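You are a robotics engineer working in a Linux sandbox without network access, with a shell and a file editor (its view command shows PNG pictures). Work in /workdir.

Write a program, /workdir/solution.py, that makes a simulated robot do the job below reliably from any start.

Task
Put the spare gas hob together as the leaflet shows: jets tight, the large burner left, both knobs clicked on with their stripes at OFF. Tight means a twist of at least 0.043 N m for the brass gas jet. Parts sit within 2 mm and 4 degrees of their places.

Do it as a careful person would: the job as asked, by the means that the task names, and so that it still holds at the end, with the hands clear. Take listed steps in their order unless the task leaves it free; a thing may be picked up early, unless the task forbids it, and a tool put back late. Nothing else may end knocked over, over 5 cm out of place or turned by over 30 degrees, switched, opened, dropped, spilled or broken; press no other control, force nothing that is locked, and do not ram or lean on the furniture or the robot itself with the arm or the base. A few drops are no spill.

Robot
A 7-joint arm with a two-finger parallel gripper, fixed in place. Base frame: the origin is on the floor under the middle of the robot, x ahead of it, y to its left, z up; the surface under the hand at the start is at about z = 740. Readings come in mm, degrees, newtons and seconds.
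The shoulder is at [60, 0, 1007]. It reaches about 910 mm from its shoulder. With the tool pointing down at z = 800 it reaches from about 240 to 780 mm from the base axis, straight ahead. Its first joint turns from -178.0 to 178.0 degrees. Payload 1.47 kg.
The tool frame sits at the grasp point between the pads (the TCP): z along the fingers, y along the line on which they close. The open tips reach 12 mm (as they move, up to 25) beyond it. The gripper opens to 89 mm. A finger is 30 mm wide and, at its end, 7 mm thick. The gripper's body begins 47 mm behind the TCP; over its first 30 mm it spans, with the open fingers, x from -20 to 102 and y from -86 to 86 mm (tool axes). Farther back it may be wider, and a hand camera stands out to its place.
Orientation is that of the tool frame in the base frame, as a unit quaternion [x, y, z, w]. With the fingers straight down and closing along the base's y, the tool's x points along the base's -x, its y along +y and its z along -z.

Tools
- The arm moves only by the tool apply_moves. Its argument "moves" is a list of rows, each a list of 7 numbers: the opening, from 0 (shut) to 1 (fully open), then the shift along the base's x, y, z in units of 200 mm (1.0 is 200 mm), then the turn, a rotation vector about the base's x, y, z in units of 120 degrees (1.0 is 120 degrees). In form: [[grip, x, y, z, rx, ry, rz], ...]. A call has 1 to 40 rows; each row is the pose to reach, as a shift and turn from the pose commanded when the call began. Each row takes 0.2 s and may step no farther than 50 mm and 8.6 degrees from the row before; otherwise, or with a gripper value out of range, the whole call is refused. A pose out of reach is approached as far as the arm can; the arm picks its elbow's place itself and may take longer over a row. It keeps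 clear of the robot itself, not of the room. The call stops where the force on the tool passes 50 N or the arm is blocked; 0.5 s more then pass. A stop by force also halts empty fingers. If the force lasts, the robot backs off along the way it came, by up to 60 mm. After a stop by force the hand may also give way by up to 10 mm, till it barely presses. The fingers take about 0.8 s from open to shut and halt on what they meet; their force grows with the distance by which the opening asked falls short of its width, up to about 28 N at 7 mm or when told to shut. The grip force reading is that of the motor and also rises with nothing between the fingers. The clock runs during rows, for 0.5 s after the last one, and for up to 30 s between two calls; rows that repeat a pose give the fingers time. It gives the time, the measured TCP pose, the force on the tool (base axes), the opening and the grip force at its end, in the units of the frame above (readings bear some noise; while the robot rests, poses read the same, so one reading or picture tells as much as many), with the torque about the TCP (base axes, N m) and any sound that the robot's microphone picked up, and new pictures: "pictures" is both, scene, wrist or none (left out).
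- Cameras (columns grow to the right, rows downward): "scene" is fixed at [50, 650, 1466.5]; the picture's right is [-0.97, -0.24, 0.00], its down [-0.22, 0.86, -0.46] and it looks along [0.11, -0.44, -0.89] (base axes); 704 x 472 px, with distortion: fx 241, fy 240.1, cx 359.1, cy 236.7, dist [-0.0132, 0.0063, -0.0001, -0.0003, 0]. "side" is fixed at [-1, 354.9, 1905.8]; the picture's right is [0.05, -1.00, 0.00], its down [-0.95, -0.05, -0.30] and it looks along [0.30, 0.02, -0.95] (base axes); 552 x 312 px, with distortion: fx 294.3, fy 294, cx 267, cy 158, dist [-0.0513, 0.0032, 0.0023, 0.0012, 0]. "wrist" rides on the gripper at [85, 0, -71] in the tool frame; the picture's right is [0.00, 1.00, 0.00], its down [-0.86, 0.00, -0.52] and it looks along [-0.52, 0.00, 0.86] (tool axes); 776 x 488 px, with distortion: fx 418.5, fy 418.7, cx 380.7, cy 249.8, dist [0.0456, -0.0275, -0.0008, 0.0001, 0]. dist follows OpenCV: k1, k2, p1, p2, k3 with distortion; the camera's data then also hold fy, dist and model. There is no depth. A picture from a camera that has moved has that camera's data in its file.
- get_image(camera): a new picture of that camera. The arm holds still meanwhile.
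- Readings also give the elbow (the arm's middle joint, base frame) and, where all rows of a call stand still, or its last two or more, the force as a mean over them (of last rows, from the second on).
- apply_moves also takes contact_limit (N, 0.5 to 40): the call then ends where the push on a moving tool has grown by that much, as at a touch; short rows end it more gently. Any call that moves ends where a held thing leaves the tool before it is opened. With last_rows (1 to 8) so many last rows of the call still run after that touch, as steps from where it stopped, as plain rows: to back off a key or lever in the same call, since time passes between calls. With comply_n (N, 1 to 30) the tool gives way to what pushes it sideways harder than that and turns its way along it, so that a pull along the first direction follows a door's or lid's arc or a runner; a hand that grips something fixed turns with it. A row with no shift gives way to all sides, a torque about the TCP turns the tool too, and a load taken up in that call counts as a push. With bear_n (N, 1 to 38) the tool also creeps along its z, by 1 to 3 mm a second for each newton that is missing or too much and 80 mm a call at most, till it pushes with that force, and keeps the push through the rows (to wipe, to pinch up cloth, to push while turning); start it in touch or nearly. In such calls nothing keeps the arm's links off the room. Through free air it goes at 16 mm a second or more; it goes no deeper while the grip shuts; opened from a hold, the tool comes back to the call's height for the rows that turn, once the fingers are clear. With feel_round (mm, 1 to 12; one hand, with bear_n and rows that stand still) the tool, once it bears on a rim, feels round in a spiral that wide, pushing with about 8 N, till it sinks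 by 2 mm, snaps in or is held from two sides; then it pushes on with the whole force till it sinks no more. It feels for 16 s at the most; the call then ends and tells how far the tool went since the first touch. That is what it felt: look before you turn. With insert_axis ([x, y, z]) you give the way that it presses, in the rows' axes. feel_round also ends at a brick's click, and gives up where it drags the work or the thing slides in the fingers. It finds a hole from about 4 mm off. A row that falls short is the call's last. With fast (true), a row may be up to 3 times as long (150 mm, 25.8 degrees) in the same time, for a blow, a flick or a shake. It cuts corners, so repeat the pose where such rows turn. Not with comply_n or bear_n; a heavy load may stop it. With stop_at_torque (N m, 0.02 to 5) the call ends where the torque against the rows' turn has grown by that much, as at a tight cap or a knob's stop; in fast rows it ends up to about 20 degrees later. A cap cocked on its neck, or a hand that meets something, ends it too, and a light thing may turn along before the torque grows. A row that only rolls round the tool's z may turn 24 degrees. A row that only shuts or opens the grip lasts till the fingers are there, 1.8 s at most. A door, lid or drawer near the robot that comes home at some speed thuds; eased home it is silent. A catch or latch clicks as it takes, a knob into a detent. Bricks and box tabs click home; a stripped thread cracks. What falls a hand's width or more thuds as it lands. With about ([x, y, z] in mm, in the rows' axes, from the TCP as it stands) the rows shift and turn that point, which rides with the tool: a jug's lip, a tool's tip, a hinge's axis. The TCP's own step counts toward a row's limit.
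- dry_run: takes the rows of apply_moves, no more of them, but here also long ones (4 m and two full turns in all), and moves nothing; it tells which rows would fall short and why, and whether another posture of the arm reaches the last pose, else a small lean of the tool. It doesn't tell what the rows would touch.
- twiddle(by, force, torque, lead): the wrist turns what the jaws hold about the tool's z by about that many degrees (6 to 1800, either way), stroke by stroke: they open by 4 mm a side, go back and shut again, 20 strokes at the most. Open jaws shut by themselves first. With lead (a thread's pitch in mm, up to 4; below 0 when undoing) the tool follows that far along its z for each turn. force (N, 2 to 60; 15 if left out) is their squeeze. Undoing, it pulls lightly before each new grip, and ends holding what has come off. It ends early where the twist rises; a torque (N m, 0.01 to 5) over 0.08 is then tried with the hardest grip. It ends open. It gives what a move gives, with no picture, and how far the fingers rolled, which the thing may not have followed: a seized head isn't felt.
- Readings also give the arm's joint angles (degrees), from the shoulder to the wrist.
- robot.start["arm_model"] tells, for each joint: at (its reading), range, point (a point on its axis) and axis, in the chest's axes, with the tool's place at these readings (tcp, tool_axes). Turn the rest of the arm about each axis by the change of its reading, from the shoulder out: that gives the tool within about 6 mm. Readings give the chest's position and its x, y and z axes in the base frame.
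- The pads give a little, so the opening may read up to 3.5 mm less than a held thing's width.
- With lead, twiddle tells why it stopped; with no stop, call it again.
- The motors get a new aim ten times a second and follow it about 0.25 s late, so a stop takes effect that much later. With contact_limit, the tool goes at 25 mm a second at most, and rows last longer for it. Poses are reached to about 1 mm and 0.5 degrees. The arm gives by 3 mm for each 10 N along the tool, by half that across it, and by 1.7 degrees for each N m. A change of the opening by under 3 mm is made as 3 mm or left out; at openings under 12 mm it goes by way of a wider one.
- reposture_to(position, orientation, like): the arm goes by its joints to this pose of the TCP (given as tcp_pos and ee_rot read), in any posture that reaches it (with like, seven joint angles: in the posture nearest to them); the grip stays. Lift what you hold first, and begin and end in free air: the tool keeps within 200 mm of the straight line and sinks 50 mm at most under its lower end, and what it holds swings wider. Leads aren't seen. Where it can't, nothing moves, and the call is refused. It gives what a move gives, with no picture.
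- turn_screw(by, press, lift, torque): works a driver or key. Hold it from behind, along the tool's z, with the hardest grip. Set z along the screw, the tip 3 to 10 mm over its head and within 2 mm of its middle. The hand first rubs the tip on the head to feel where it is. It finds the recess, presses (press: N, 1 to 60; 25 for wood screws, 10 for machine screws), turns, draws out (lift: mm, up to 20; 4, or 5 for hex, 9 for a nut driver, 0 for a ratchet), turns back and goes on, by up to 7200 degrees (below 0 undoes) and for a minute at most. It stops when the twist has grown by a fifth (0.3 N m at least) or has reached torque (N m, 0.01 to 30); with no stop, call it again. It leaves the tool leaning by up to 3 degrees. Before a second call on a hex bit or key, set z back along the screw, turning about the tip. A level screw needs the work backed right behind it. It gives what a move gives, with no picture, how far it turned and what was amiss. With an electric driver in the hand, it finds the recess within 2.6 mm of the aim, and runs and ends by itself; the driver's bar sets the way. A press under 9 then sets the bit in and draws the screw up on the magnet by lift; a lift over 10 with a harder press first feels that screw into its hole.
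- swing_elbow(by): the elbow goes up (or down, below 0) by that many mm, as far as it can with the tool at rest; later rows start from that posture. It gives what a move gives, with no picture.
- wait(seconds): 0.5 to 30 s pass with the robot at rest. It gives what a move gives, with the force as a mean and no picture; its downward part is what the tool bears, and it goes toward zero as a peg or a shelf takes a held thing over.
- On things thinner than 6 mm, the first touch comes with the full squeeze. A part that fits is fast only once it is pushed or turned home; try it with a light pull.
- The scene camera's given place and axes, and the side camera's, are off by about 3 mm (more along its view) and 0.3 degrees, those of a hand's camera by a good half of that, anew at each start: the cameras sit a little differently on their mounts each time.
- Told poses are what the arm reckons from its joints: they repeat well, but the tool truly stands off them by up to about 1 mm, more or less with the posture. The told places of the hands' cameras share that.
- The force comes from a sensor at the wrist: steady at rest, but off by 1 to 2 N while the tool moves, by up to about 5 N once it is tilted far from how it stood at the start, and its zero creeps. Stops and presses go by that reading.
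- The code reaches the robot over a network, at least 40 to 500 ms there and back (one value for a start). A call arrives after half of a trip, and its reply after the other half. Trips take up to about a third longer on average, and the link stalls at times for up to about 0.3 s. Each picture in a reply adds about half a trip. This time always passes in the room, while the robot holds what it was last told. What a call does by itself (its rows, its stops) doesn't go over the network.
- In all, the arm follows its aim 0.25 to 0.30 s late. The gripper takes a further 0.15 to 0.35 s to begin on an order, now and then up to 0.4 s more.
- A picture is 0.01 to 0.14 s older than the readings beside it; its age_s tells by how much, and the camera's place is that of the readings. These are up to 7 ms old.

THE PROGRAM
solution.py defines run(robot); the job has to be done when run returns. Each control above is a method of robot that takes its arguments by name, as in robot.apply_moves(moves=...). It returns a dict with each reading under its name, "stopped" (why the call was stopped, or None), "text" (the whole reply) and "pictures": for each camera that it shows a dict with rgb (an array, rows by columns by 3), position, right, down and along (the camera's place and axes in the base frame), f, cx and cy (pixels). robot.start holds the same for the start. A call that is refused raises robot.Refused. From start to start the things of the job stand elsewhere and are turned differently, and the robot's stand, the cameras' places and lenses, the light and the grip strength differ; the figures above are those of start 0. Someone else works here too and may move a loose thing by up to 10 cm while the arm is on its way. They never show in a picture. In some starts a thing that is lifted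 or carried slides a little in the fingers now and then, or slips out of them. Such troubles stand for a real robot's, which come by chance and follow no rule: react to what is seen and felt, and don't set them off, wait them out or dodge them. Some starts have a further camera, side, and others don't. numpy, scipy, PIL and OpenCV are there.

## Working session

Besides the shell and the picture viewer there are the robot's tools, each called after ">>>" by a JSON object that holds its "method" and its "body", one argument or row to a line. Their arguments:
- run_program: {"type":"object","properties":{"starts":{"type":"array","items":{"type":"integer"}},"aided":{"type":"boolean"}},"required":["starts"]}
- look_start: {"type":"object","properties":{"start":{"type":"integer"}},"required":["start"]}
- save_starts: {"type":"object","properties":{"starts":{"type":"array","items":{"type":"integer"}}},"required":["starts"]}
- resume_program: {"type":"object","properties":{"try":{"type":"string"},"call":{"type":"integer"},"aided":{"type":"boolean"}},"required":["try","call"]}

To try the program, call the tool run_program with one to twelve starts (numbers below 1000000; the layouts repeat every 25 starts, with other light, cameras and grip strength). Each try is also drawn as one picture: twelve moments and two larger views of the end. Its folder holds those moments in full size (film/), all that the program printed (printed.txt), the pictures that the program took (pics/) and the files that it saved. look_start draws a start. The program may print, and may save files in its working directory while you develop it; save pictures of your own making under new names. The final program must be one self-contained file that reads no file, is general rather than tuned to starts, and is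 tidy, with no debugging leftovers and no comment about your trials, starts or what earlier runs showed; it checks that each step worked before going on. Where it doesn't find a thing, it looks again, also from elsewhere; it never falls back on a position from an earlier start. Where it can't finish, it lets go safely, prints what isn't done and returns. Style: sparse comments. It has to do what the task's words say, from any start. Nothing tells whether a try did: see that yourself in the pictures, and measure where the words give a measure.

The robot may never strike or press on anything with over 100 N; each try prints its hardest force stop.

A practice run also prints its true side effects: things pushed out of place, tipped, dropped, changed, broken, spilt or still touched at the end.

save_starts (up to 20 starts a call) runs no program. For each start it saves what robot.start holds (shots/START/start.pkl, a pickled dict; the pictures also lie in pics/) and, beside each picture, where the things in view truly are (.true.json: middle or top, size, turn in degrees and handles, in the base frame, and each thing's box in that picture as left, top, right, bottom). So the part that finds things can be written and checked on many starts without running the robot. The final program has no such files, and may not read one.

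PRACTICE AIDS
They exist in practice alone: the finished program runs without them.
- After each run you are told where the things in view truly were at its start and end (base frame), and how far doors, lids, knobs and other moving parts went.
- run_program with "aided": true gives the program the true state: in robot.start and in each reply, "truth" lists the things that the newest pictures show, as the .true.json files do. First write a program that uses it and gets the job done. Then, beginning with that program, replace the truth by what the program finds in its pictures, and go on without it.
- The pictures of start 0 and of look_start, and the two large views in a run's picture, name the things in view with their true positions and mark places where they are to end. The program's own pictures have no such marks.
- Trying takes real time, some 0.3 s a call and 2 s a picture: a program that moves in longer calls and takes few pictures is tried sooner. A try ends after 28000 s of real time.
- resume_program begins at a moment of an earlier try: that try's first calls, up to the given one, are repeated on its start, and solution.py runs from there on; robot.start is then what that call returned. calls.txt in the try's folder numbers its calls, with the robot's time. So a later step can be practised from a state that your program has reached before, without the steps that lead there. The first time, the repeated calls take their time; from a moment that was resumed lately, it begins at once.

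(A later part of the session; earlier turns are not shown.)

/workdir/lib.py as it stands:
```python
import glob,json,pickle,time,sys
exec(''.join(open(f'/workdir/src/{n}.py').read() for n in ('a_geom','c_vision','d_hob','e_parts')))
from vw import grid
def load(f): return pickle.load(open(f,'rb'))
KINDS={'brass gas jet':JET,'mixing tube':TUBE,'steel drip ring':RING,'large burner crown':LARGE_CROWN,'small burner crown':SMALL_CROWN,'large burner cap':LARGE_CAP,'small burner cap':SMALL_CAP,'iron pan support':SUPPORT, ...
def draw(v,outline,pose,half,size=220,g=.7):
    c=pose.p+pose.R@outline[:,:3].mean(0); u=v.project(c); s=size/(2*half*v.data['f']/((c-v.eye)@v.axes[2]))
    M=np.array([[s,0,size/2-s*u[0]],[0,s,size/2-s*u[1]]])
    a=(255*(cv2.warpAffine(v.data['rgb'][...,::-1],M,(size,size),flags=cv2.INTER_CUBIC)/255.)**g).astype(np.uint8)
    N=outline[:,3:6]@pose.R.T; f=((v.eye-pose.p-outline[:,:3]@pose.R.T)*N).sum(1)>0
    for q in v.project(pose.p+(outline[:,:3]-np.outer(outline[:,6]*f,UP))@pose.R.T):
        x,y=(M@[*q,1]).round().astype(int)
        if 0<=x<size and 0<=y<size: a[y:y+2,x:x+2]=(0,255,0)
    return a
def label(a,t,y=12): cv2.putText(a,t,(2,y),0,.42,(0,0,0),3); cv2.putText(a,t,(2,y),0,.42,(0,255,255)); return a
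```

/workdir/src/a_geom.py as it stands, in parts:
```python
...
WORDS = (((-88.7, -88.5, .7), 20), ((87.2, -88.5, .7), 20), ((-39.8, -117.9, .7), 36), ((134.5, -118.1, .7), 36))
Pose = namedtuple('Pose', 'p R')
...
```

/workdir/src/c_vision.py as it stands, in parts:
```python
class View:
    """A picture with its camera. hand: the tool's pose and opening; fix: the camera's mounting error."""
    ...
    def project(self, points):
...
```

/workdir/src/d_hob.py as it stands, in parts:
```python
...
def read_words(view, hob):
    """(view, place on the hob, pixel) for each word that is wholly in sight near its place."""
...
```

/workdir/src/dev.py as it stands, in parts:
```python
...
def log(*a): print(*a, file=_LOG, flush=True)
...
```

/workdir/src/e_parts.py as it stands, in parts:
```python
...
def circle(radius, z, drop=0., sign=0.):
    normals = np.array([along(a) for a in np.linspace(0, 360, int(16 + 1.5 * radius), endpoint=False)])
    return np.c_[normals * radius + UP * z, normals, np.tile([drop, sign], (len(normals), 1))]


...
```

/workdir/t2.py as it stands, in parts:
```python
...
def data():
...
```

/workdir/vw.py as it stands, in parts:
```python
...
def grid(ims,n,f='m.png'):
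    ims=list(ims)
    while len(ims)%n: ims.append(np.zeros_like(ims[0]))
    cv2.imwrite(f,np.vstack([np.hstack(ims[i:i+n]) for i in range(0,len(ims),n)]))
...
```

```bash
cd /workdir; grep -E '^(##|!!)' runs/018_start1/log.txt | cut -c1-170; grep -E 'swing|twiddle|click_on' runs/018_start1/log.txt | cut -c1-230 | head -30
```

```text
## locate_hob True [438.7, 451.1, 790.0] -44.83 err [0.8, -1.7] 0.17
## calibrate [-1.38, -0.28, 1.07, -0.05, -0.12, 0.06] [437.9, 450.3, 790.0] -44.83 err [-0.1, -2.4] 0.17
## examine jet at [13.0, -196.0, -50.0] -> [299.8, 299.3, 747.0] up 0 err [0.0, -1.0, 0.0] true tilt 90 yaw 24.0 mine -156.0
## choose_grasp twist -27 pitch 0 roll 0 slack 332 intr 0
## examine jet at [-0.0, -105.0, 0.0] -> [357.0, 381.4, 797.0] up 0 err [0.5, -0.9, 0.0] true tilt 90 yaw -135.0 mine 136.0
## examine jet at [0.0, -106.0, 0.0] -> [363.9, 374.7, 790.0] up 1 err [-0.1, -1.3, 0.0] true tilt 0 yaw 148.0 mine 0.0
## choose_grasp twist 0 pitch 0 roll 0 slack 237 intr 0
## in_hand jet shift [-0.1, -0.4, -0.0] tilt -0.3 share 1.00 TRUE shift [0.4, -1.3, 0.4] tilt 0
## in_hand jet shift [-0.8, -0.7, 0.0] tilt -0.5 share 0.89 TRUE shift [0.2, -1.2, -0.1] tilt 0
## hob_unmoved False 1
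## lower_home short 3.5
## hob_unmoved True 2
## track_hob True 2 [437.9, 450.3, 790.0] -44.83 err [-0.1, -2.4] 0.17
## sits_right jet -1 True err [0.5, -0.6, 0.0] true tilt 0 yaw 117.0 mine 45.2 z [790.0, 808.0]
## fit DONE jet -1 setbacks 0.5 t 211.4 cpu 8
## examine jet at [13.0, -196.0, -50.0] -> None
## examine jet at [179.0, -184.0, -50.0] -> [439.1, 199.3, 747.0] up 0 err [0.7, -2.0, 0.0] true tilt 90 yaw -134.0 mine 44.0
## choose_grasp twist 17 pitch 0 roll 0 slack 304 intr 0
## examine jet at [-0.0, -105.0, 0.0] -> [358.4, 382.3, 797.0] up 0 err [0.9, -1.0, -0.0] true tilt 90 yaw 45.0 mine 136.0
## examine jet at [1.0, -104.0, 0.0] -> [364.4, 376.7, 790.0] up 1 err [0.4, -0.3, 0.0] true tilt 0 yaw 125.0 mine 0.0
## choose_grasp twist 0 pitch 0 roll 0 slack 235 intr 0
## in_hand jet shift [-0.5, -0.5, 0.0] tilt -0.4 share 0.96 TRUE shift [-0.1, -0.8, -0.1] tilt 0
## in_hand jet shift [-0.4, 0.2, -0.0] tilt -0.8 share 0.85 TRUE shift [0.8, -0.0, -0.1] tilt 0
## hob_unmoved True 1
## lower_home short 3.0
## hob_unmoved True 1
## track_hob True 1 [437.9, 450.3, 790.0] -44.83 err [-0.1, -1.4] 0.17
## sits_right jet 1 True err [0.3, -0.7, 0.0] true tilt 0 yaw 115.0 mine 45.2 z [790.0, 808.0]
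## fit DONE jet 1 setbacks 0.5 t 394.1 cpu 15
## examine mixing tube at [-441.0, -157.0, -50.0] -> [14.0, 650.8, 740.0] up 1 err [1.0, -0.2, 0.0] true tilt 0 yaw -105.0 mine 0.0
## choose_grasp twist 0 pitch 0 roll 0 slack 71 intr 0
## in_hand mixing tube shift [-0.0, -0.2, -0.0] tilt -0.4 share 1.00 TRUE shift [0.0, -0.8, -0.4] tilt 0
## in_hand mixing tube shift [0.2, 0.9, 0.0] tilt 0.3 share 0.96 TRUE shift [0.3, 0.2, 0.4] tilt 0
## hob_unmoved True 1
## lower_home short -0.3
## hob_unmoved True 1
## track_hob True 1 [437.9, 450.3, 790.0] -44.83 err [-0.1, -1.4] 0.17
## sits_right mixing tube -1 True err [0.5, -1.6, 0.0] true tilt 0 yaw -140.0 mine 45.2 z [790.0, 816.0]
## fit DONE mixing tube -1 setbacks 0 t 432.9 cpu 21
## examine mixing tube at [-43.0, -213.0, -50.0] -> [257.4, 329.7, 740.0] up 1 err [0.4, -0.3, 0.0] true tilt 0 yaw -179.0 mine 0.0
## choose_grasp twist -0 pitch 0 roll 0 slack 339 intr 0
## in_hand mixing tube shift [-1.3, -0.3, 0.0] tilt -0.9 share 1.00 TRUE shift [0.7, -0.7, -0.6] tilt 0
## in_hand mixing tube shift [0.5, 0.0, -0.0] tilt -0.1 share 1.00 TRUE shift [1.7, -0.9, -1.0] tilt 0
## hob_unmoved True 1
## lower_home short -1.3
## hob_unmoved True 1
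## track_hob True 1 [437.9, 450.3, 790.0] -44.83 err [-0.1, -1.4] 0.17
## sits_right mixing tube 1 True err [1.3, -1.7, 0.0] true tilt 0 yaw 163.0 mine 45.2 z [790.0, 816.0]
## fit DONE mixing tube 1 setbacks 0 t 476.6 cpu 27
## examine drip ring at [-336.0, -147.0, -50.0] -> [96.1, 583.3, 740.0] up 1 err [1.1, -0.7, 0.5] true tilt 0 yaw -45.0 mine 0.0
## choose_grasp twist 5 pitch 0 roll 0 slack 137 intr 0
## in_hand drip ring shift [1.0, 0.1, 0.0] tilt 0.0 share 0.95 TRUE shift [1.5, -0.9, 0.1] tilt 0
## in_hand drip ring shift [0.4, 0.2, 0.0] tilt 0.5 share 0.81 TRUE shift [-0.1, -0.8, 1.0] tilt 0
## hob_unmoved False 0
## lower_home short 0.3
## hob_unmoved True 1
## track_hob True 1 [437.9, 450.3, 790.0] -44.83 err [-0.1, -1.4] 0.17
## sits_right drip ring -1 True err [-0.5, -0.6, 0.5] true tilt 0 yaw -73.0 mine 45.2 z [790.0, 805.0]
## fit DONE drip ring -1 setbacks 0 t 529.8 cpu 29
## examine drip ring at [305.0, -125.0, -50.0] -> [565.6, 146.2, 740.0] up 1 err [-0.4, -0.8, 0.5] true tilt 0 yaw -39.0 mine 0.0
## choose_grasp twist 6 pitch 0 roll 0 slack 195 intr 0
## in_hand drip ring shift [0.9, 0.7, -0.0] tilt 0.7 share 0.94 TRUE shift [0.7, -0.4, 0.3] tilt 0
## in_hand drip ring shift [-1.0, -1.0, -0.0] tilt -0.6 share 0.70 TRUE shift [-1.0, -2.6, 1.0] tilt 1
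## hob_unmoved False 0
## lower_home short 0.5
## hob_unmoved True 1
## track_hob True 1 [437.9, 450.3, 790.0] -44.83 err [-0.1, -1.4] 0.17
## sits_right drip ring 1 True err [-0.7, -0.7, 0.5] true tilt 0 yaw -13.0 mine 45.2 z [790.0, 805.0]
## fit DONE drip ring 1 setbacks 0 t 567.0 cpu 31
## examine large crown at [519.0, -194.0, -50.0] -> [669.8, -53.7, 740.0] up 1 err [-0.2, -1.7, 0.0] true tilt 0 yaw -146.0 mine 0.0
## choose_grasp twist 0 pitch 0 roll 0 slack 112 intr 0
## in_hand large crown shift [-0.4, 0.2, 0.0] tilt -0.7 share 0.92 TRUE shift [0.3, -1.5, -0.2] tilt 0
## in_hand large crown shift [0.5, -2.2, 0.0] tilt 1.4 share 0.92 TRUE shift [0.3, -2.4, 0.9] tilt 0
## hob_unmoved False 0
## lower_home short -0.2
## hob_unmoved True 2
## track_hob True 2 [437.9, 450.3, 790.0] -44.83 err [-0.1, -1.4] 0.17
## sits_right large crown -1 True err [0.5, -1.6, 0.0] true tilt 0 yaw -82.0 mine 45.2 z [808.0, 826.0]
## fit DONE large crown -1 setbacks 0 t 603.2 cpu 33
## examine small crown at [-502.0, -197.0, -50.0] -> [-57.1, 664.5, 740.0] up 1 err [0.9, -0.5, 0.0] true tilt 0 yaw -144.0 mine 0.0
## choose_grasp twist 0 pitch 0 roll 0 slack 49 intr 0
## in_hand small crown shift [0.9, -0.6, 0.0] tilt -0.3 share 0.92 TRUE shift [1.0, -0.9, 0.4] tilt 0
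## in_hand small crown shift [-0.6, -0.1, -0.0] tilt 0.1 share 0.94 TRUE shift [-0.8, -0.6, 0.4] tilt 0
## hob_unmoved True 1
## lower_home short 0.4
## hob_unmoved True 1
## track_hob True 1 [437.9, 450.3, 790.0] -44.83 err [-0.1, -1.4] 0.17
## sits_right small crown 1 True err [0.3, -0.7, 0.0] true tilt 0 yaw 158.0 mine 45.2 z [808.0, 826.0]
## fit DONE small crown 1 setbacks 0 t 638.3 cpu 35
## examine large cap at [427.0, -215.0, -50.0] -> [588.8, -1.6, 740.0] up 1 err [-0.2, -0.6, -0.5] true tilt 0 yaw -32.0 mine 0.0
## choose_grasp twist 0 pitch 0 roll 0 slack 195 intr 0
## in_hand large cap shift [0.2, 0.5, 0.0] tilt -1.6 share 0.86 TRUE shift [0.2, -1.0, -0.7] tilt 0
## in_hand large cap shift [-0.8, -1.5, -0.0] tilt 0.4 share 0.73 TRUE shift [0.2, -2.3, -0.4] tilt 0
## hob_unmoved False 0
## lower_home short 0.2
## hob_unmoved True 2
## track_hob True 2 [437.9, 450.3, 790.0] -44.83 err [-0.1, -1.4] 0.17
## sits_right large cap -1 True err [0.5, -1.6, -0.5] true tilt 0 yaw 27.0 mine 45.2 z [820.0, 835.0]
## fit DONE large cap -1 setbacks 0 t 668.0 cpu 37
## examine small cap at [-317.0, -266.0, -50.0] -> [25.3, 485.2, 740.0] up 1 err [0.3, -0.8, -0.5] true tilt 0 yaw -44.0 mine 0.0
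## choose_grasp twist -45 pitch 20 roll 0 slack 291 intr 0
## in_hand small cap shift [0.6, -0.2, 0.2] tilt 0.8 share 0.86 TRUE shift [0.6, -0.9, -0.3] tilt 0
## in_hand small cap shift [-0.4, 0.2, -0.1] tilt 0.7 share 0.78 TRUE shift [0.3, -0.2, -0.0] tilt 0
## hob_unmoved True 1
## lower_home short 0.2
## hob_unmoved True 1
## track_hob True 1 [437.9, 450.3, 790.0] -44.83 err [-0.1, -1.4] 0.17
## sits_right small cap 1 True err [0.3, -0.7, -0.5] true tilt 0 yaw -51.0 mine 45.2 z [820.0, 835.0]
## fit DONE small cap 1 setbacks 0 t 701.1 cpu 39
## examine pan support at [-358.0, 35.0, -50.0] -> [208.4, 726.5, 740.0] up 1 err [1.4, -1.5, 0.0] true tilt 0 yaw 13.0 mine 13.3
## choose_grasp twist 26 pitch 0 roll 0 slack 18 intr 0
## in_hand pan support shift [0.1, 0.9, -0.0] tilt -0.3 share 0.58 TRUE shift [2.0, -0.4, -0.6] tilt 0
## in_hand pan support shift [-0.3, -0.6, 0.0] tilt 0.3 share 0.59 TRUE shift [1.1, -1.6, -0.8] tilt 0
## hob_unmoved True 2
## lower_home short 0.8
## hob_unmoved True 1
## track_hob True 1 [437.9, 450.3, 790.0] -44.83 err [-0.1, -1.4] 0.17
## sits_right pan support -1 True err [0.5, -1.6, 0.0] true tilt 0 yaw -45.0 mine 45.2 z [790.0, 846.0]
## fit DONE pan support -1 setbacks 0 t 731.3 cpu 45
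## examine pan support at [387.0, 58.0, -50.0] -> [751.5, 219.8, 740.0] up 1 err [-0.5, -1.2, 0.0] true tilt 0 yaw -32.0 mine 57.8
## choose_grasp twist 42 pitch 0 roll 0 slack 28 intr 0
## in_hand pan support shift [0.6, -0.1, 0.0] tilt -0.9 share 0.60 TRUE shift [1.3, -0.6, 0.0] tilt 0
## in_hand pan support shift [-0.5, 0.5, 0.0] tilt 0.0 share 0.69 TRUE shift [0.4, -0.9, -0.1] tilt 0
## hob_unmoved True 1
## lower_home short 0.3
## hob_unmoved False 0
## track_hob False 0 [437.9, 450.3, 790.0] -44.83 err [-0.1, -1.4] 0.17
## sits_right pan support 1 True err [0.3, -1.7, 0.0] true tilt 0 yaw -44.0 mine 45.2 z [790.0, 846.0]
## fit DONE pan support 1 setbacks 0 t 764.6 cpu 50
## examine knob at [-313.0, -288.0, -50.0] -> None
## examine knob at [133.0, -229.0, -50.0] -> [369.4, 195.2, 740.0] up 1 err [-0.6, -0.8, 0.5] true tilt 0 yaw 120.0 mine -150.0
## choose_grasp twist -2 pitch 0 roll 0 slack 358 intr 0
## examine knob at [-0.0, -105.0, 0.0] -> [363.0, 376.1, 790.0] up 1 err [0.0, -0.9, 0.5] true tilt 0 yaw -135.0 mine -45.2
## choose_grasp twist -96 pitch 0 roll 0 slack 235 intr 3
## in_hand knob shift [2.9, -0.2, -0.0] tilt 4.2 share 0.90 TRUE shift [-1.1, -0.5, -0.4] tilt 0
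## in_hand knob shift [-0.1, -0.2, -0.0] tilt -0.4 share 0.86 TRUE shift [-1.9, -0.9, 0.6] tilt 0
## hob_unmoved True 1
## lower_home short 1.6
## track_hob True 4 [437.7, 449.8, 790.0] -44.80 err [-0.3, -1.9] 0.20
## sits_right knob -1 True err [0.1, -1.9, 0.5] true tilt 0 yaw -45.0 mine 45.2 z [792.0, 819.0]
## fit DONE knob -1 setbacks 0 t 864.5 cpu 69
## examine knob at [132.0, -229.0, -50.0] -> None
## examine knob at [-313.0, -287.0, -50.0] -> None
## examine knob at [-180.0, -242.0, -50.0] -> [139.3, 404.7, 740.0] up 1 err [0.3, -1.3, 0.5] true tilt 0 yaw 143.0 mine -127.3
## choose_grasp twist 154 pitch 0 roll 0 slack 311 intr 0
## in_hand knob shift [2.3, -0.2, 0.0] tilt 4.8 share 0.86 TRUE shift [-1.1, 1.0, -1.0] tilt 0
## in_hand knob shift [-1.0, -0.3, -0.0] tilt 0.3 share 0.85 TRUE shift [-2.1, -0.4, -1.0] tilt 0
## hob_unmoved True 1
## lower_home short 0.8
## track_hob True 2 [437.9, 449.7, 790.0] -44.93 err [-0.0, -2.0] 0.07
## sits_right knob 1 True err [-0.2, -2.0, 0.5] true tilt 0 yaw -45.0 mine 45.1 z [792.0, 819.0]
## fit DONE knob 1 setbacks 0 t 955.9 cpu 87
13 swing_elbow t 19.5 [400.5, 351.5, 898.6] F [-0.2, 0.0, 0.0] Mz 0.0 w 88.9 q [74, 9, -29, 119, 5, 53, 74] out of reach, approached as far as the arm can: row 1
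16 swing_elbow t 22.4 [360.8, 375.3, 918.3] F [-0.1, 0.1, -0.4] Mz 0.0 w 88.9 q [86, 7, -26, 120, -26, 57, 107] out of reach, approached as far as the arm can: row 1
27 swing_elbow t 37.2 [557.3, 12.4, 987.2] F [0.3, 0.2, -0.3] Mz -0.01 w 88.9 q [31, -12, -29, 134, -12, 32, 8] out of reach, approached as far as the arm can: row 1
30 swing_elbow t 40.2 [726.0, 138.3, 987.8] F [0.3, 0.5, 0.2] Mz -0.02 w 88.9 q [33, 25, -25, 92, 16, 41, -10] out of reach, approached as far as the arm can: row 1
81 twiddle t 175.9 [375.5, 513.2, 820.9] F [0.3, 0.8, 1.0] Mz -0.01 w 21.6 q [75, 36, -20, 94, 14, 52, 171] fingers rolled: 900.0 strokes: 6
82 twiddle t 199.0 [375.1, 512.8, 819.9] F [-0.3, 0.8, 0.8] Mz 0.0 w 21.6 q [62, 34, -4, 94, 2, 51, 99] fingers rolled: 85.0 strokes: 3 stopped: the twist at the wrist rose to the torque asked for
108 swing_elbow t 240.5 [364.2, 375.8, 846.5] F [0.1, 0.5, 0.6] Mz -0.01 w 13.6 q [21, 14, 31, 124, -10, 45, -77] out of reach, approached as far as the arm can: row 1
114 swing_elbow t 250.8 [345.3, 353.1, 849.5] F [0.2, 0.4, 0.2] Mz -0.01 w 88.9 q [18, -2, 34, 152, 8, 4, -7] out of reach, approached as far as the arm can: row 1
152 twiddle t 363.3 [500.4, 388.4, 819.5] F [-0.3, 0.2, 0.2] Mz -0.01 w 22.0 q [62, 34, -24, 98, 18, 51, 169] fingers rolled: 900.0 strokes: 6
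153 twiddle t 385.1 [500.2, 388.4, 819.9] F [0.2, 0.4, 0.4] Mz -0.01 w 21.6 q [32, 32, 11, 99, -8, 50, -1] fingers rolled: 41.0 strokes: 2 stopped: the twist at the wrist rose to the torque asked for
163 swing_elbow t 404.4 [18.6, 623.0, 850.0] F [-0.1, 0.4, 0.4] Mz -0.01 w 88.9 q [78, 26, 15, 114, -18, 17, 12] out of reach, approached as far as the arm can: row 1
234 swing_elbow t 539.6 [580.8, 94.8, 858.0] F [-0.1, 0.1, 0.1] Mz -0.01 w 14.1 q [35, 20, -27, 112, 12, 50, -14] out of reach, approached as far as the arm can: row 1
254 swing_elbow t 573.3 [642.2, -51.5, 858.2] F [0.4, -0.3, -0.1] Mz 0.0 w 88.9 q [23, 20, -27, 123, 27, 15, -20] out of reach, approached as far as the arm can: row 1
259 swing_elbow t 579.1 [670.3, -53.7, 858.5] F [0.0, -0.8, 0.2] Mz -0.01 w 69.5 q [12, 35, -22, 88, 14, 59, -8] out of reach, approached as far as the arm can: row 1
318 swing_elbow t 673.2 [27.0, 458.1, 876.3] F [0.3, -0.5, 0.2] Mz 0.0 w 88.4 q [70, -6, 26, 150, 10, 10, -7] out of reach, approached as far as the arm can: row 1
324 swing_elbow t 681.0 [26.3, 485.4, 876.9] F [0.8, -0.2, 0.1] Mz 0.02 w 55.7 q [52, 5, 46, 133, -34, 35, 76] out of reach, approached as far as the arm can: row 1
341 swing_elbow t 709.9 [204.4, 708.2, 893.7] F [0.3, -0.3, 0.0] Mz 0.01 w 88.9 q [64, 39, 19, 85, -19, 34, 11] out of reach, approached as far as the arm can: row 1
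378 swing_elbow t 782.7 [15.7, 439.9, 888.4] F [0.7, -0.2, 0.1] Mz 0.04 w 88.4 q [62, -12, 37, 152, 23, 14, -17] out of reach, approached as far as the arm can: row 1
383 swing_elbow t 790.7 [371.4, 167.3, 887.7] F [0.8, -0.3, 0.1] Mz 0.04 w 88.4 q [42, -22, -25, 155, 23, 40, -91] out of reach, approached as far as the arm can: row 1
405 swing_elbow t 829.1 [362.9, 376.2, 887.7] F [0.4, -0.5, 0.2] Mz -0.01 w 24.4 q [15, 10, 38, 121, -8, 52, 102] out of reach, approached as far as the arm can: row 1
414 swing_elbow t 841.4 [290.9, 426.2, 904.9] F [0.3, 0.1, 0.0] Mz -0.01 w 12.1 q [15, 10, 48, 119, -9, 54, 23] out of reach, approached as far as the arm can: row 1
420 click_on.lower.go t 854.4 [291.9, 429.3, 832.3] F [0.3, -0.7, 1.2] Mz -0.01 w 12.1 q [18, 20, 45, 123, -20, 44, 31] stopped in row 7: TOUCH
421 click_on.lower.go t 857.0 [292.1, 429.1, 830.9] F [1.4, 0.8, 0.9] Mz 0.04 w 12.1 q [18, 20, 45, 123, -20, 44, 31] heard: snap stopped in row 10: TOUCH
422 put_in_place.click_on.go t 858.0 [292.1, 429.0, 831.0] F [2.1, 2.2, -1.6] Mz 0.02 w 12.1 q [18, 20, 45, 123, -20, 44, 31] 
427 swing_elbow t 864.5 [323.0, 399.1, 903.5] F [0.6, -0.5, -0.5] Mz 0.04 w 88.9 q [13, -8, 45, 145, 15, 17, -11] out of reach, approached as far as the arm can: row 1
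434 swing_elbow t 889.3 [15.3, 440.3, 887.8] F [0.4, -0.5, -0.1] Mz 0.01 w 88.9 q [48, -15, 52, 151, 35, 16, -26] out of reach, approached as far as the arm can: row 1
439 swing_elbow t 896.5 [134.1, 378.6, 887.9] F [0.4, -0.8, -0.2] Mz 0.02 w 88.9 q [57, -24, 27, 162, 31, 16, -22] out of reach, approached as far as the arm can: row 1
460 click_on.lower.go t 936.9 [417.3, 305.6, 831.5] F [0.2, -0.5, 1.7] Mz -0.01 w 12.1 q [48, 11, -7, 128, 2, 41, -6] stopped in row 8: TOUCH
461 click_on.lower.go t 939.9 [417.3, 305.6, 831.5] F [0.4, -0.7, 1.9] Mz -0.02 w 12.1 q [48, 11, -7, 128, 2, 41, -6] stopped in row 11: TOUCH
462 click_on.lower.go t 943.4 [417.5, 305.7, 831.4] F [0.1, -0.5, 2.0] Mz -0.01 w 12.1 q [47, 11, -7, 127, 2, 41, -6] stopped in row 14: TOUCH
```

View /workdir/runs/018_start1/film.png

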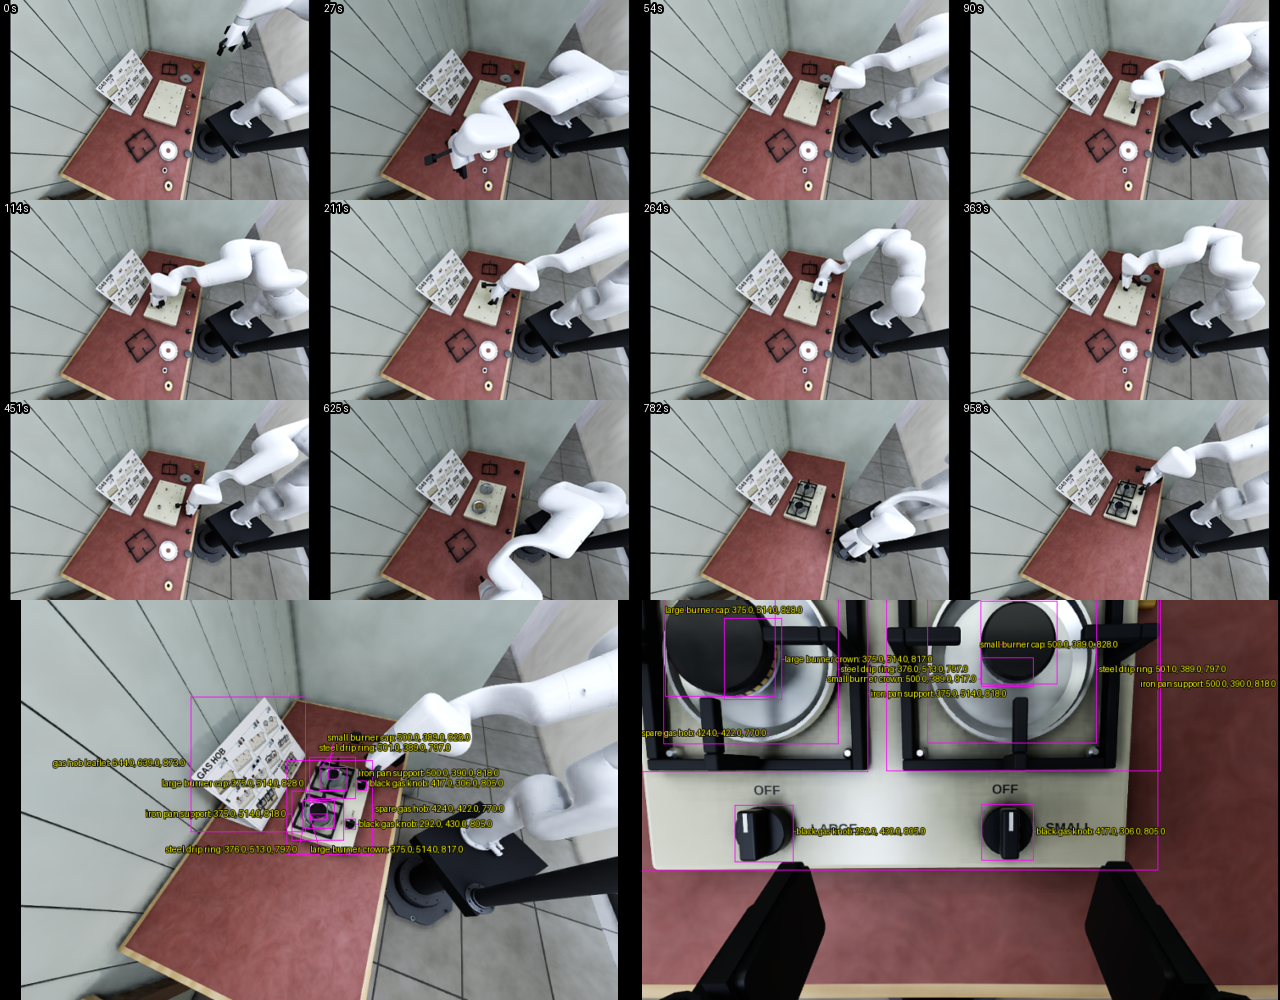

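```bash
cd /workdir && cat >> lib.py <<'E'
PARTS={p.name:p for p in KINDS.values()}
def getview(f):
    d=load(f); im=dict(d['im']); im['rgb']=cv2.imdecode(im['rgb'],1)
    v=View(im,Pose(*d['hand']),d['w'],d['fix']); v.d=d; v.hob=d['hob'] and Pose(*d['hob']); v.n=f[-8:-4]; return v
def pics(run,key=''):
    out=[]
    for l in open(glob.glob(f'/workdir/runs/{run}*/log.txt')[0]):
        if ' PIC ' in l and key in l: out.append(glob.glob(f'/workdir/runs/{run}*/v{int(l.split()[0]):04d}.pkl')[0])
    return out
def small(v,k=.6,g=.8): return label(cv2.resize((255*(v.data['rgb'][...,::-1]/255.)**g).astype(np.uint8),None,fx=k,fy=k,interpolation=cv2.INTER_AREA),v.n+' '+v.d['where'])
E
cat > t10.py <<'E'
from lib import *
ims=[]
F=pics('018','sits_right')[::2]+pics('018','put_in_place')[1::2][:13]
for f in F:
    v=getview(f); a=small(v,.48); S=read_words(v,v.hob)
    for pl,_ in WORDS: cv2.circle(a,tuple((v.project(v.hob.p+v.hob.R@pl)*.48).astype(int).tolist()),9,(0,0,255))
    for _,pl,px in S: cv2.circle(a,tuple((px*.48).astype(int).tolist()),12,(0,255,0),2)
    ims.append(a)
grid(ims,5)
E
python3 t10.py; sed -n '/^45[6-9]/,$p' runs/018_start1/log.txt | cut -c1-200 | head -12; sed -n '/^7[0-9] /,/^92 /p' runs/018_start1/log.txt | cut -c1-200
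```

```text
456 put_in_place.lower_home.go t 925.4 [415.8, 302.4, 845.2] F [0.1, -0.5, -0.4] Mz -0.02 w 12.1 q [48, 9, -8, 127, 2, 43, -7] 
457 lower_home.lower.go t 927.3 [415.6, 302.6, 839.3] F [0.4, -0.8, 0.5] Mz -0.02 w 12.1 q [48, 10, -8, 128, 2, 42, -7] stopped in row 6: TOUCH
458 _run_code.put_in_place.lower_home t 933.4 [417.0, 305.4, 831.5] F [0.4, -0.4, 1.1] Mz -0.01 w 12.1 q [48, 11, -7, 128, 2, 41, -6] the tool went since the first touch: [1.3, 2.7, -7.7] stopped in r
459 lower_home.lower.go t 934.6 [417.3, 305.6, 831.6] F [0.3, -0.7, 0.8] Mz -0.01 w 12.1 q [48, 11, -7, 128, 2, 41, -6] stopped in row 2: TOUCH
## lower_home short 0.8
460 click_on.lower.go t 936.9 [417.3, 305.6, 831.5] F [0.2, -0.5, 1.7] Mz -0.01 w 12.1 q [48, 11, -7, 128, 2, 41, -6] stopped in row 8: TOUCH
461 click_on.lower.go t 939.9 [417.3, 305.6, 831.5] F [0.4, -0.7, 1.9] Mz -0.02 w 12.1 q [48, 11, -7, 128, 2, 41, -6] stopped in row 11: TOUCH
462 click_on.lower.go t 943.4 [417.5, 305.7, 831.4] F [0.1, -0.5, 2.0] Mz -0.01 w 12.1 q [47, 11, -7, 127, 2, 41, -6] stopped in row 14: TOUCH
463 click_on.lower.go t 947.3 [417.2, 305.4, 829.9] F [-11.1, -10.4, 30.9] Mz -0.02 w 12.1 q [47, 12, -7, 127, 2, 41, -6] heard: snap
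464 put_in_place.click_on.go t 949.0 [417.1, 305.3, 829.9] F [-4.9, -5.1, 14.9] Mz -0.02 w 12.1 q [47, 12, -7, 127, 2, 41, -6] 
465 put_in_place.let_go.grip t 950.8 [417.0, 305.3, 829.8] F [0.4, -0.4, 0.3] Mz -0.02 w 20.9 q [47, 12, -7, 128, 2, 41, -6] 
466 put_in_place.rise.go t 951.8 [417.2, 305.4, 858.4] F [0.3, -0.2, -0.2] Mz -0.02 w 20.9 q [47, 8, -6, 126, 1, 45, -5] 
70 travel.rise.go t 107.6 [363.9, 374.4, 850.3] F [0.2, 0.5, 0.7] Mz -0.01 w 14.1 q [68, 12, -18, 124, 5, 45, -4] 
71 carry.travel.go t 109.2 [376.3, 512.1, 850.8] F [0.2, -0.7, -0.1] Mz 0.0 w 14.1 q [70, 33, -14, 92, 9, 56, -6] 
72 PIC _run_code.put_in_place.snap
## in_hand jet shift [-0.8, -0.7, 0.0] tilt -0.5 share 0.89 TRUE shift [0.2, -1.2, -0.1] tilt 0
## hob_unmoved False 1
73 put_in_place.lower_home.go t 110.6 [376.1, 512.5, 830.4] F [-0.1, 0.6, -0.2] Mz 0.0 w 14.1 q [69, 34, -13, 93, 9, 54, -6] 
74 lower_home.lower.go t 112.5 [375.5, 512.7, 823.4] F [0.1, 0.3, -0.4] Mz 0.0 w 14.1 q [69, 35, -13, 94, 9, 53, -6] stopped in row 6: TOUCH
## lower_home short 3.5
75 _run_code.put_in_place.screw_on t 114.2 [375.4, 512.6, 822.9] F [-2.1, 0.9, 0.5] Mz 0.01 w 14.1 q [77, 36, -22, 93, 17, 54, 50] 
76 _run_code.put_in_place.screw_on t 115.9 [375.5, 512.5, 822.9] F [-2.8, -0.5, 3.9] Mz 0.0 w 14.1 q [84, 39, -32, 93, 24, 55, 105] 
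77 put_in_place.screw_on.go t 117.6 [375.5, 512.5, 822.9] F [-0.2, 0.7, -0.1] Mz -0.01 w 14.1 q [84, 39, -32, 93, 24, 55, 105] stopped in row 4: TOUCH
78 put_in_place.screw_on.go t 118.6 [375.4, 512.6, 822.9] F [0.1, 0.7, 0.1] Mz -0.01 w 14.1 q [84, 39, -32, 93, 24, 55, 105] 
79 put_in_place.screw_on.grip t 120.2 [375.7, 512.6, 823.1] F [0.2, 0.4, 0.6] Mz 0.0 w 22.0 q [84, 39, -32, 93, 24, 55, 105] 
80 put_in_place.screw_on.go t 124.1 [376.5, 512.6, 823.0] F [0.0, 0.1, 0.3] Mz -0.01 w 22.0 q [66, 34, -9, 94, 7, 52, -5] 
81 twiddle t 175.9 [375.5, 513.2, 820.9] F [0.3, 0.8, 1.0] Mz -0.01 w 21.6 q [75, 36, -20, 94, 14, 52, 171] fingers rolled: 900.0 strokes: 6
82 twiddle t 199.0 [375.1, 512.8, 819.9] F [-0.3, 0.8, 0.8] Mz 0.0 w 21.6 q [62, 34, -4, 94, 2, 51, 99] fingers rolled: 85.0 strokes: 3 stopped: the twist at the wrist rose to the torque asked for
83 wait t 200.2 [375.1, 512.8, 819.9] F [0.0, 0.8, 0.9] Mz -0.01 w 21.6 q [62, 34, -4, 94, 2, 51, 99] 
84 put_in_place.screw_on.grip t 201.5 [375.1, 512.8, 819.9] F [-0.2, 0.7, 0.7] Mz 0.01 w 14.1 q [62, 34, -4, 94, 2, 51, 99] 
85 _run_code.put_in_place.screw_on t 202.6 [375.1, 512.9, 819.9] F [0.2, 1.0, 0.5] Mz 0.04 w 14.1 q [62, 34, -4, 94, 3, 51, 102] 
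86 _run_code.put_in_place.screw_on t 203.7 [375.1, 512.9, 819.9] F [0.0, 1.0, 0.4] Mz 0.03 w 14.1 q [62, 34, -5, 94, 3, 51, 104] 
87 _run_code.put_in_place.screw_on t 204.8 [375.2, 512.8, 819.9] F [0.7, 0.4, 1.0] Mz 0.14 w 13.6 q [63, 34, -5, 94, 3, 51, 106] 
88 put_in_place.screw_on.grip t 206.2 [375.2, 512.8, 819.9] F [0.4, 0.7, 1.0] Mz -0.01 w 21.6 q [63, 34, -5, 94, 3, 51, 106] 
89 put_in_place.rise.go t 207.8 [374.6, 512.4, 854.1] F [0.3, 0.4, 0.6] Mz -0.01 w 21.6 q [63, 32, -5, 93, 3, 56, 106] 
90 look_at.travel.go t 211.4 [356.6, 433.5, 903.1] F [0.0, 0.3, 0.1] Mz -0.01 w 88.9 q [49, 3, 6, 135, 0, 17, 0] 
91 PIC sits_right.look_at.snap
## hob_unmoved True 2
## track_hob True 2 [437.9, 450.3, 790.0] -44.83 err [-0.1, -2.4] 0.17
## sits_right jet -1 True err [0.5, -0.6, 0.0] true tilt 0 yaw 117.0 mine 45.2 z [790.0, 808.0]
## fit DONE jet -1 setbacks 0.5 t 211.4 cpu 8
92 look_at.travel.go t 218.4 [305.5, 276.2, 850.2] F [0.4, 0.5, 0.4] Mz 0.01 w 88.9 q [57, -17, -10, 162, 40, 17, -70] 
```

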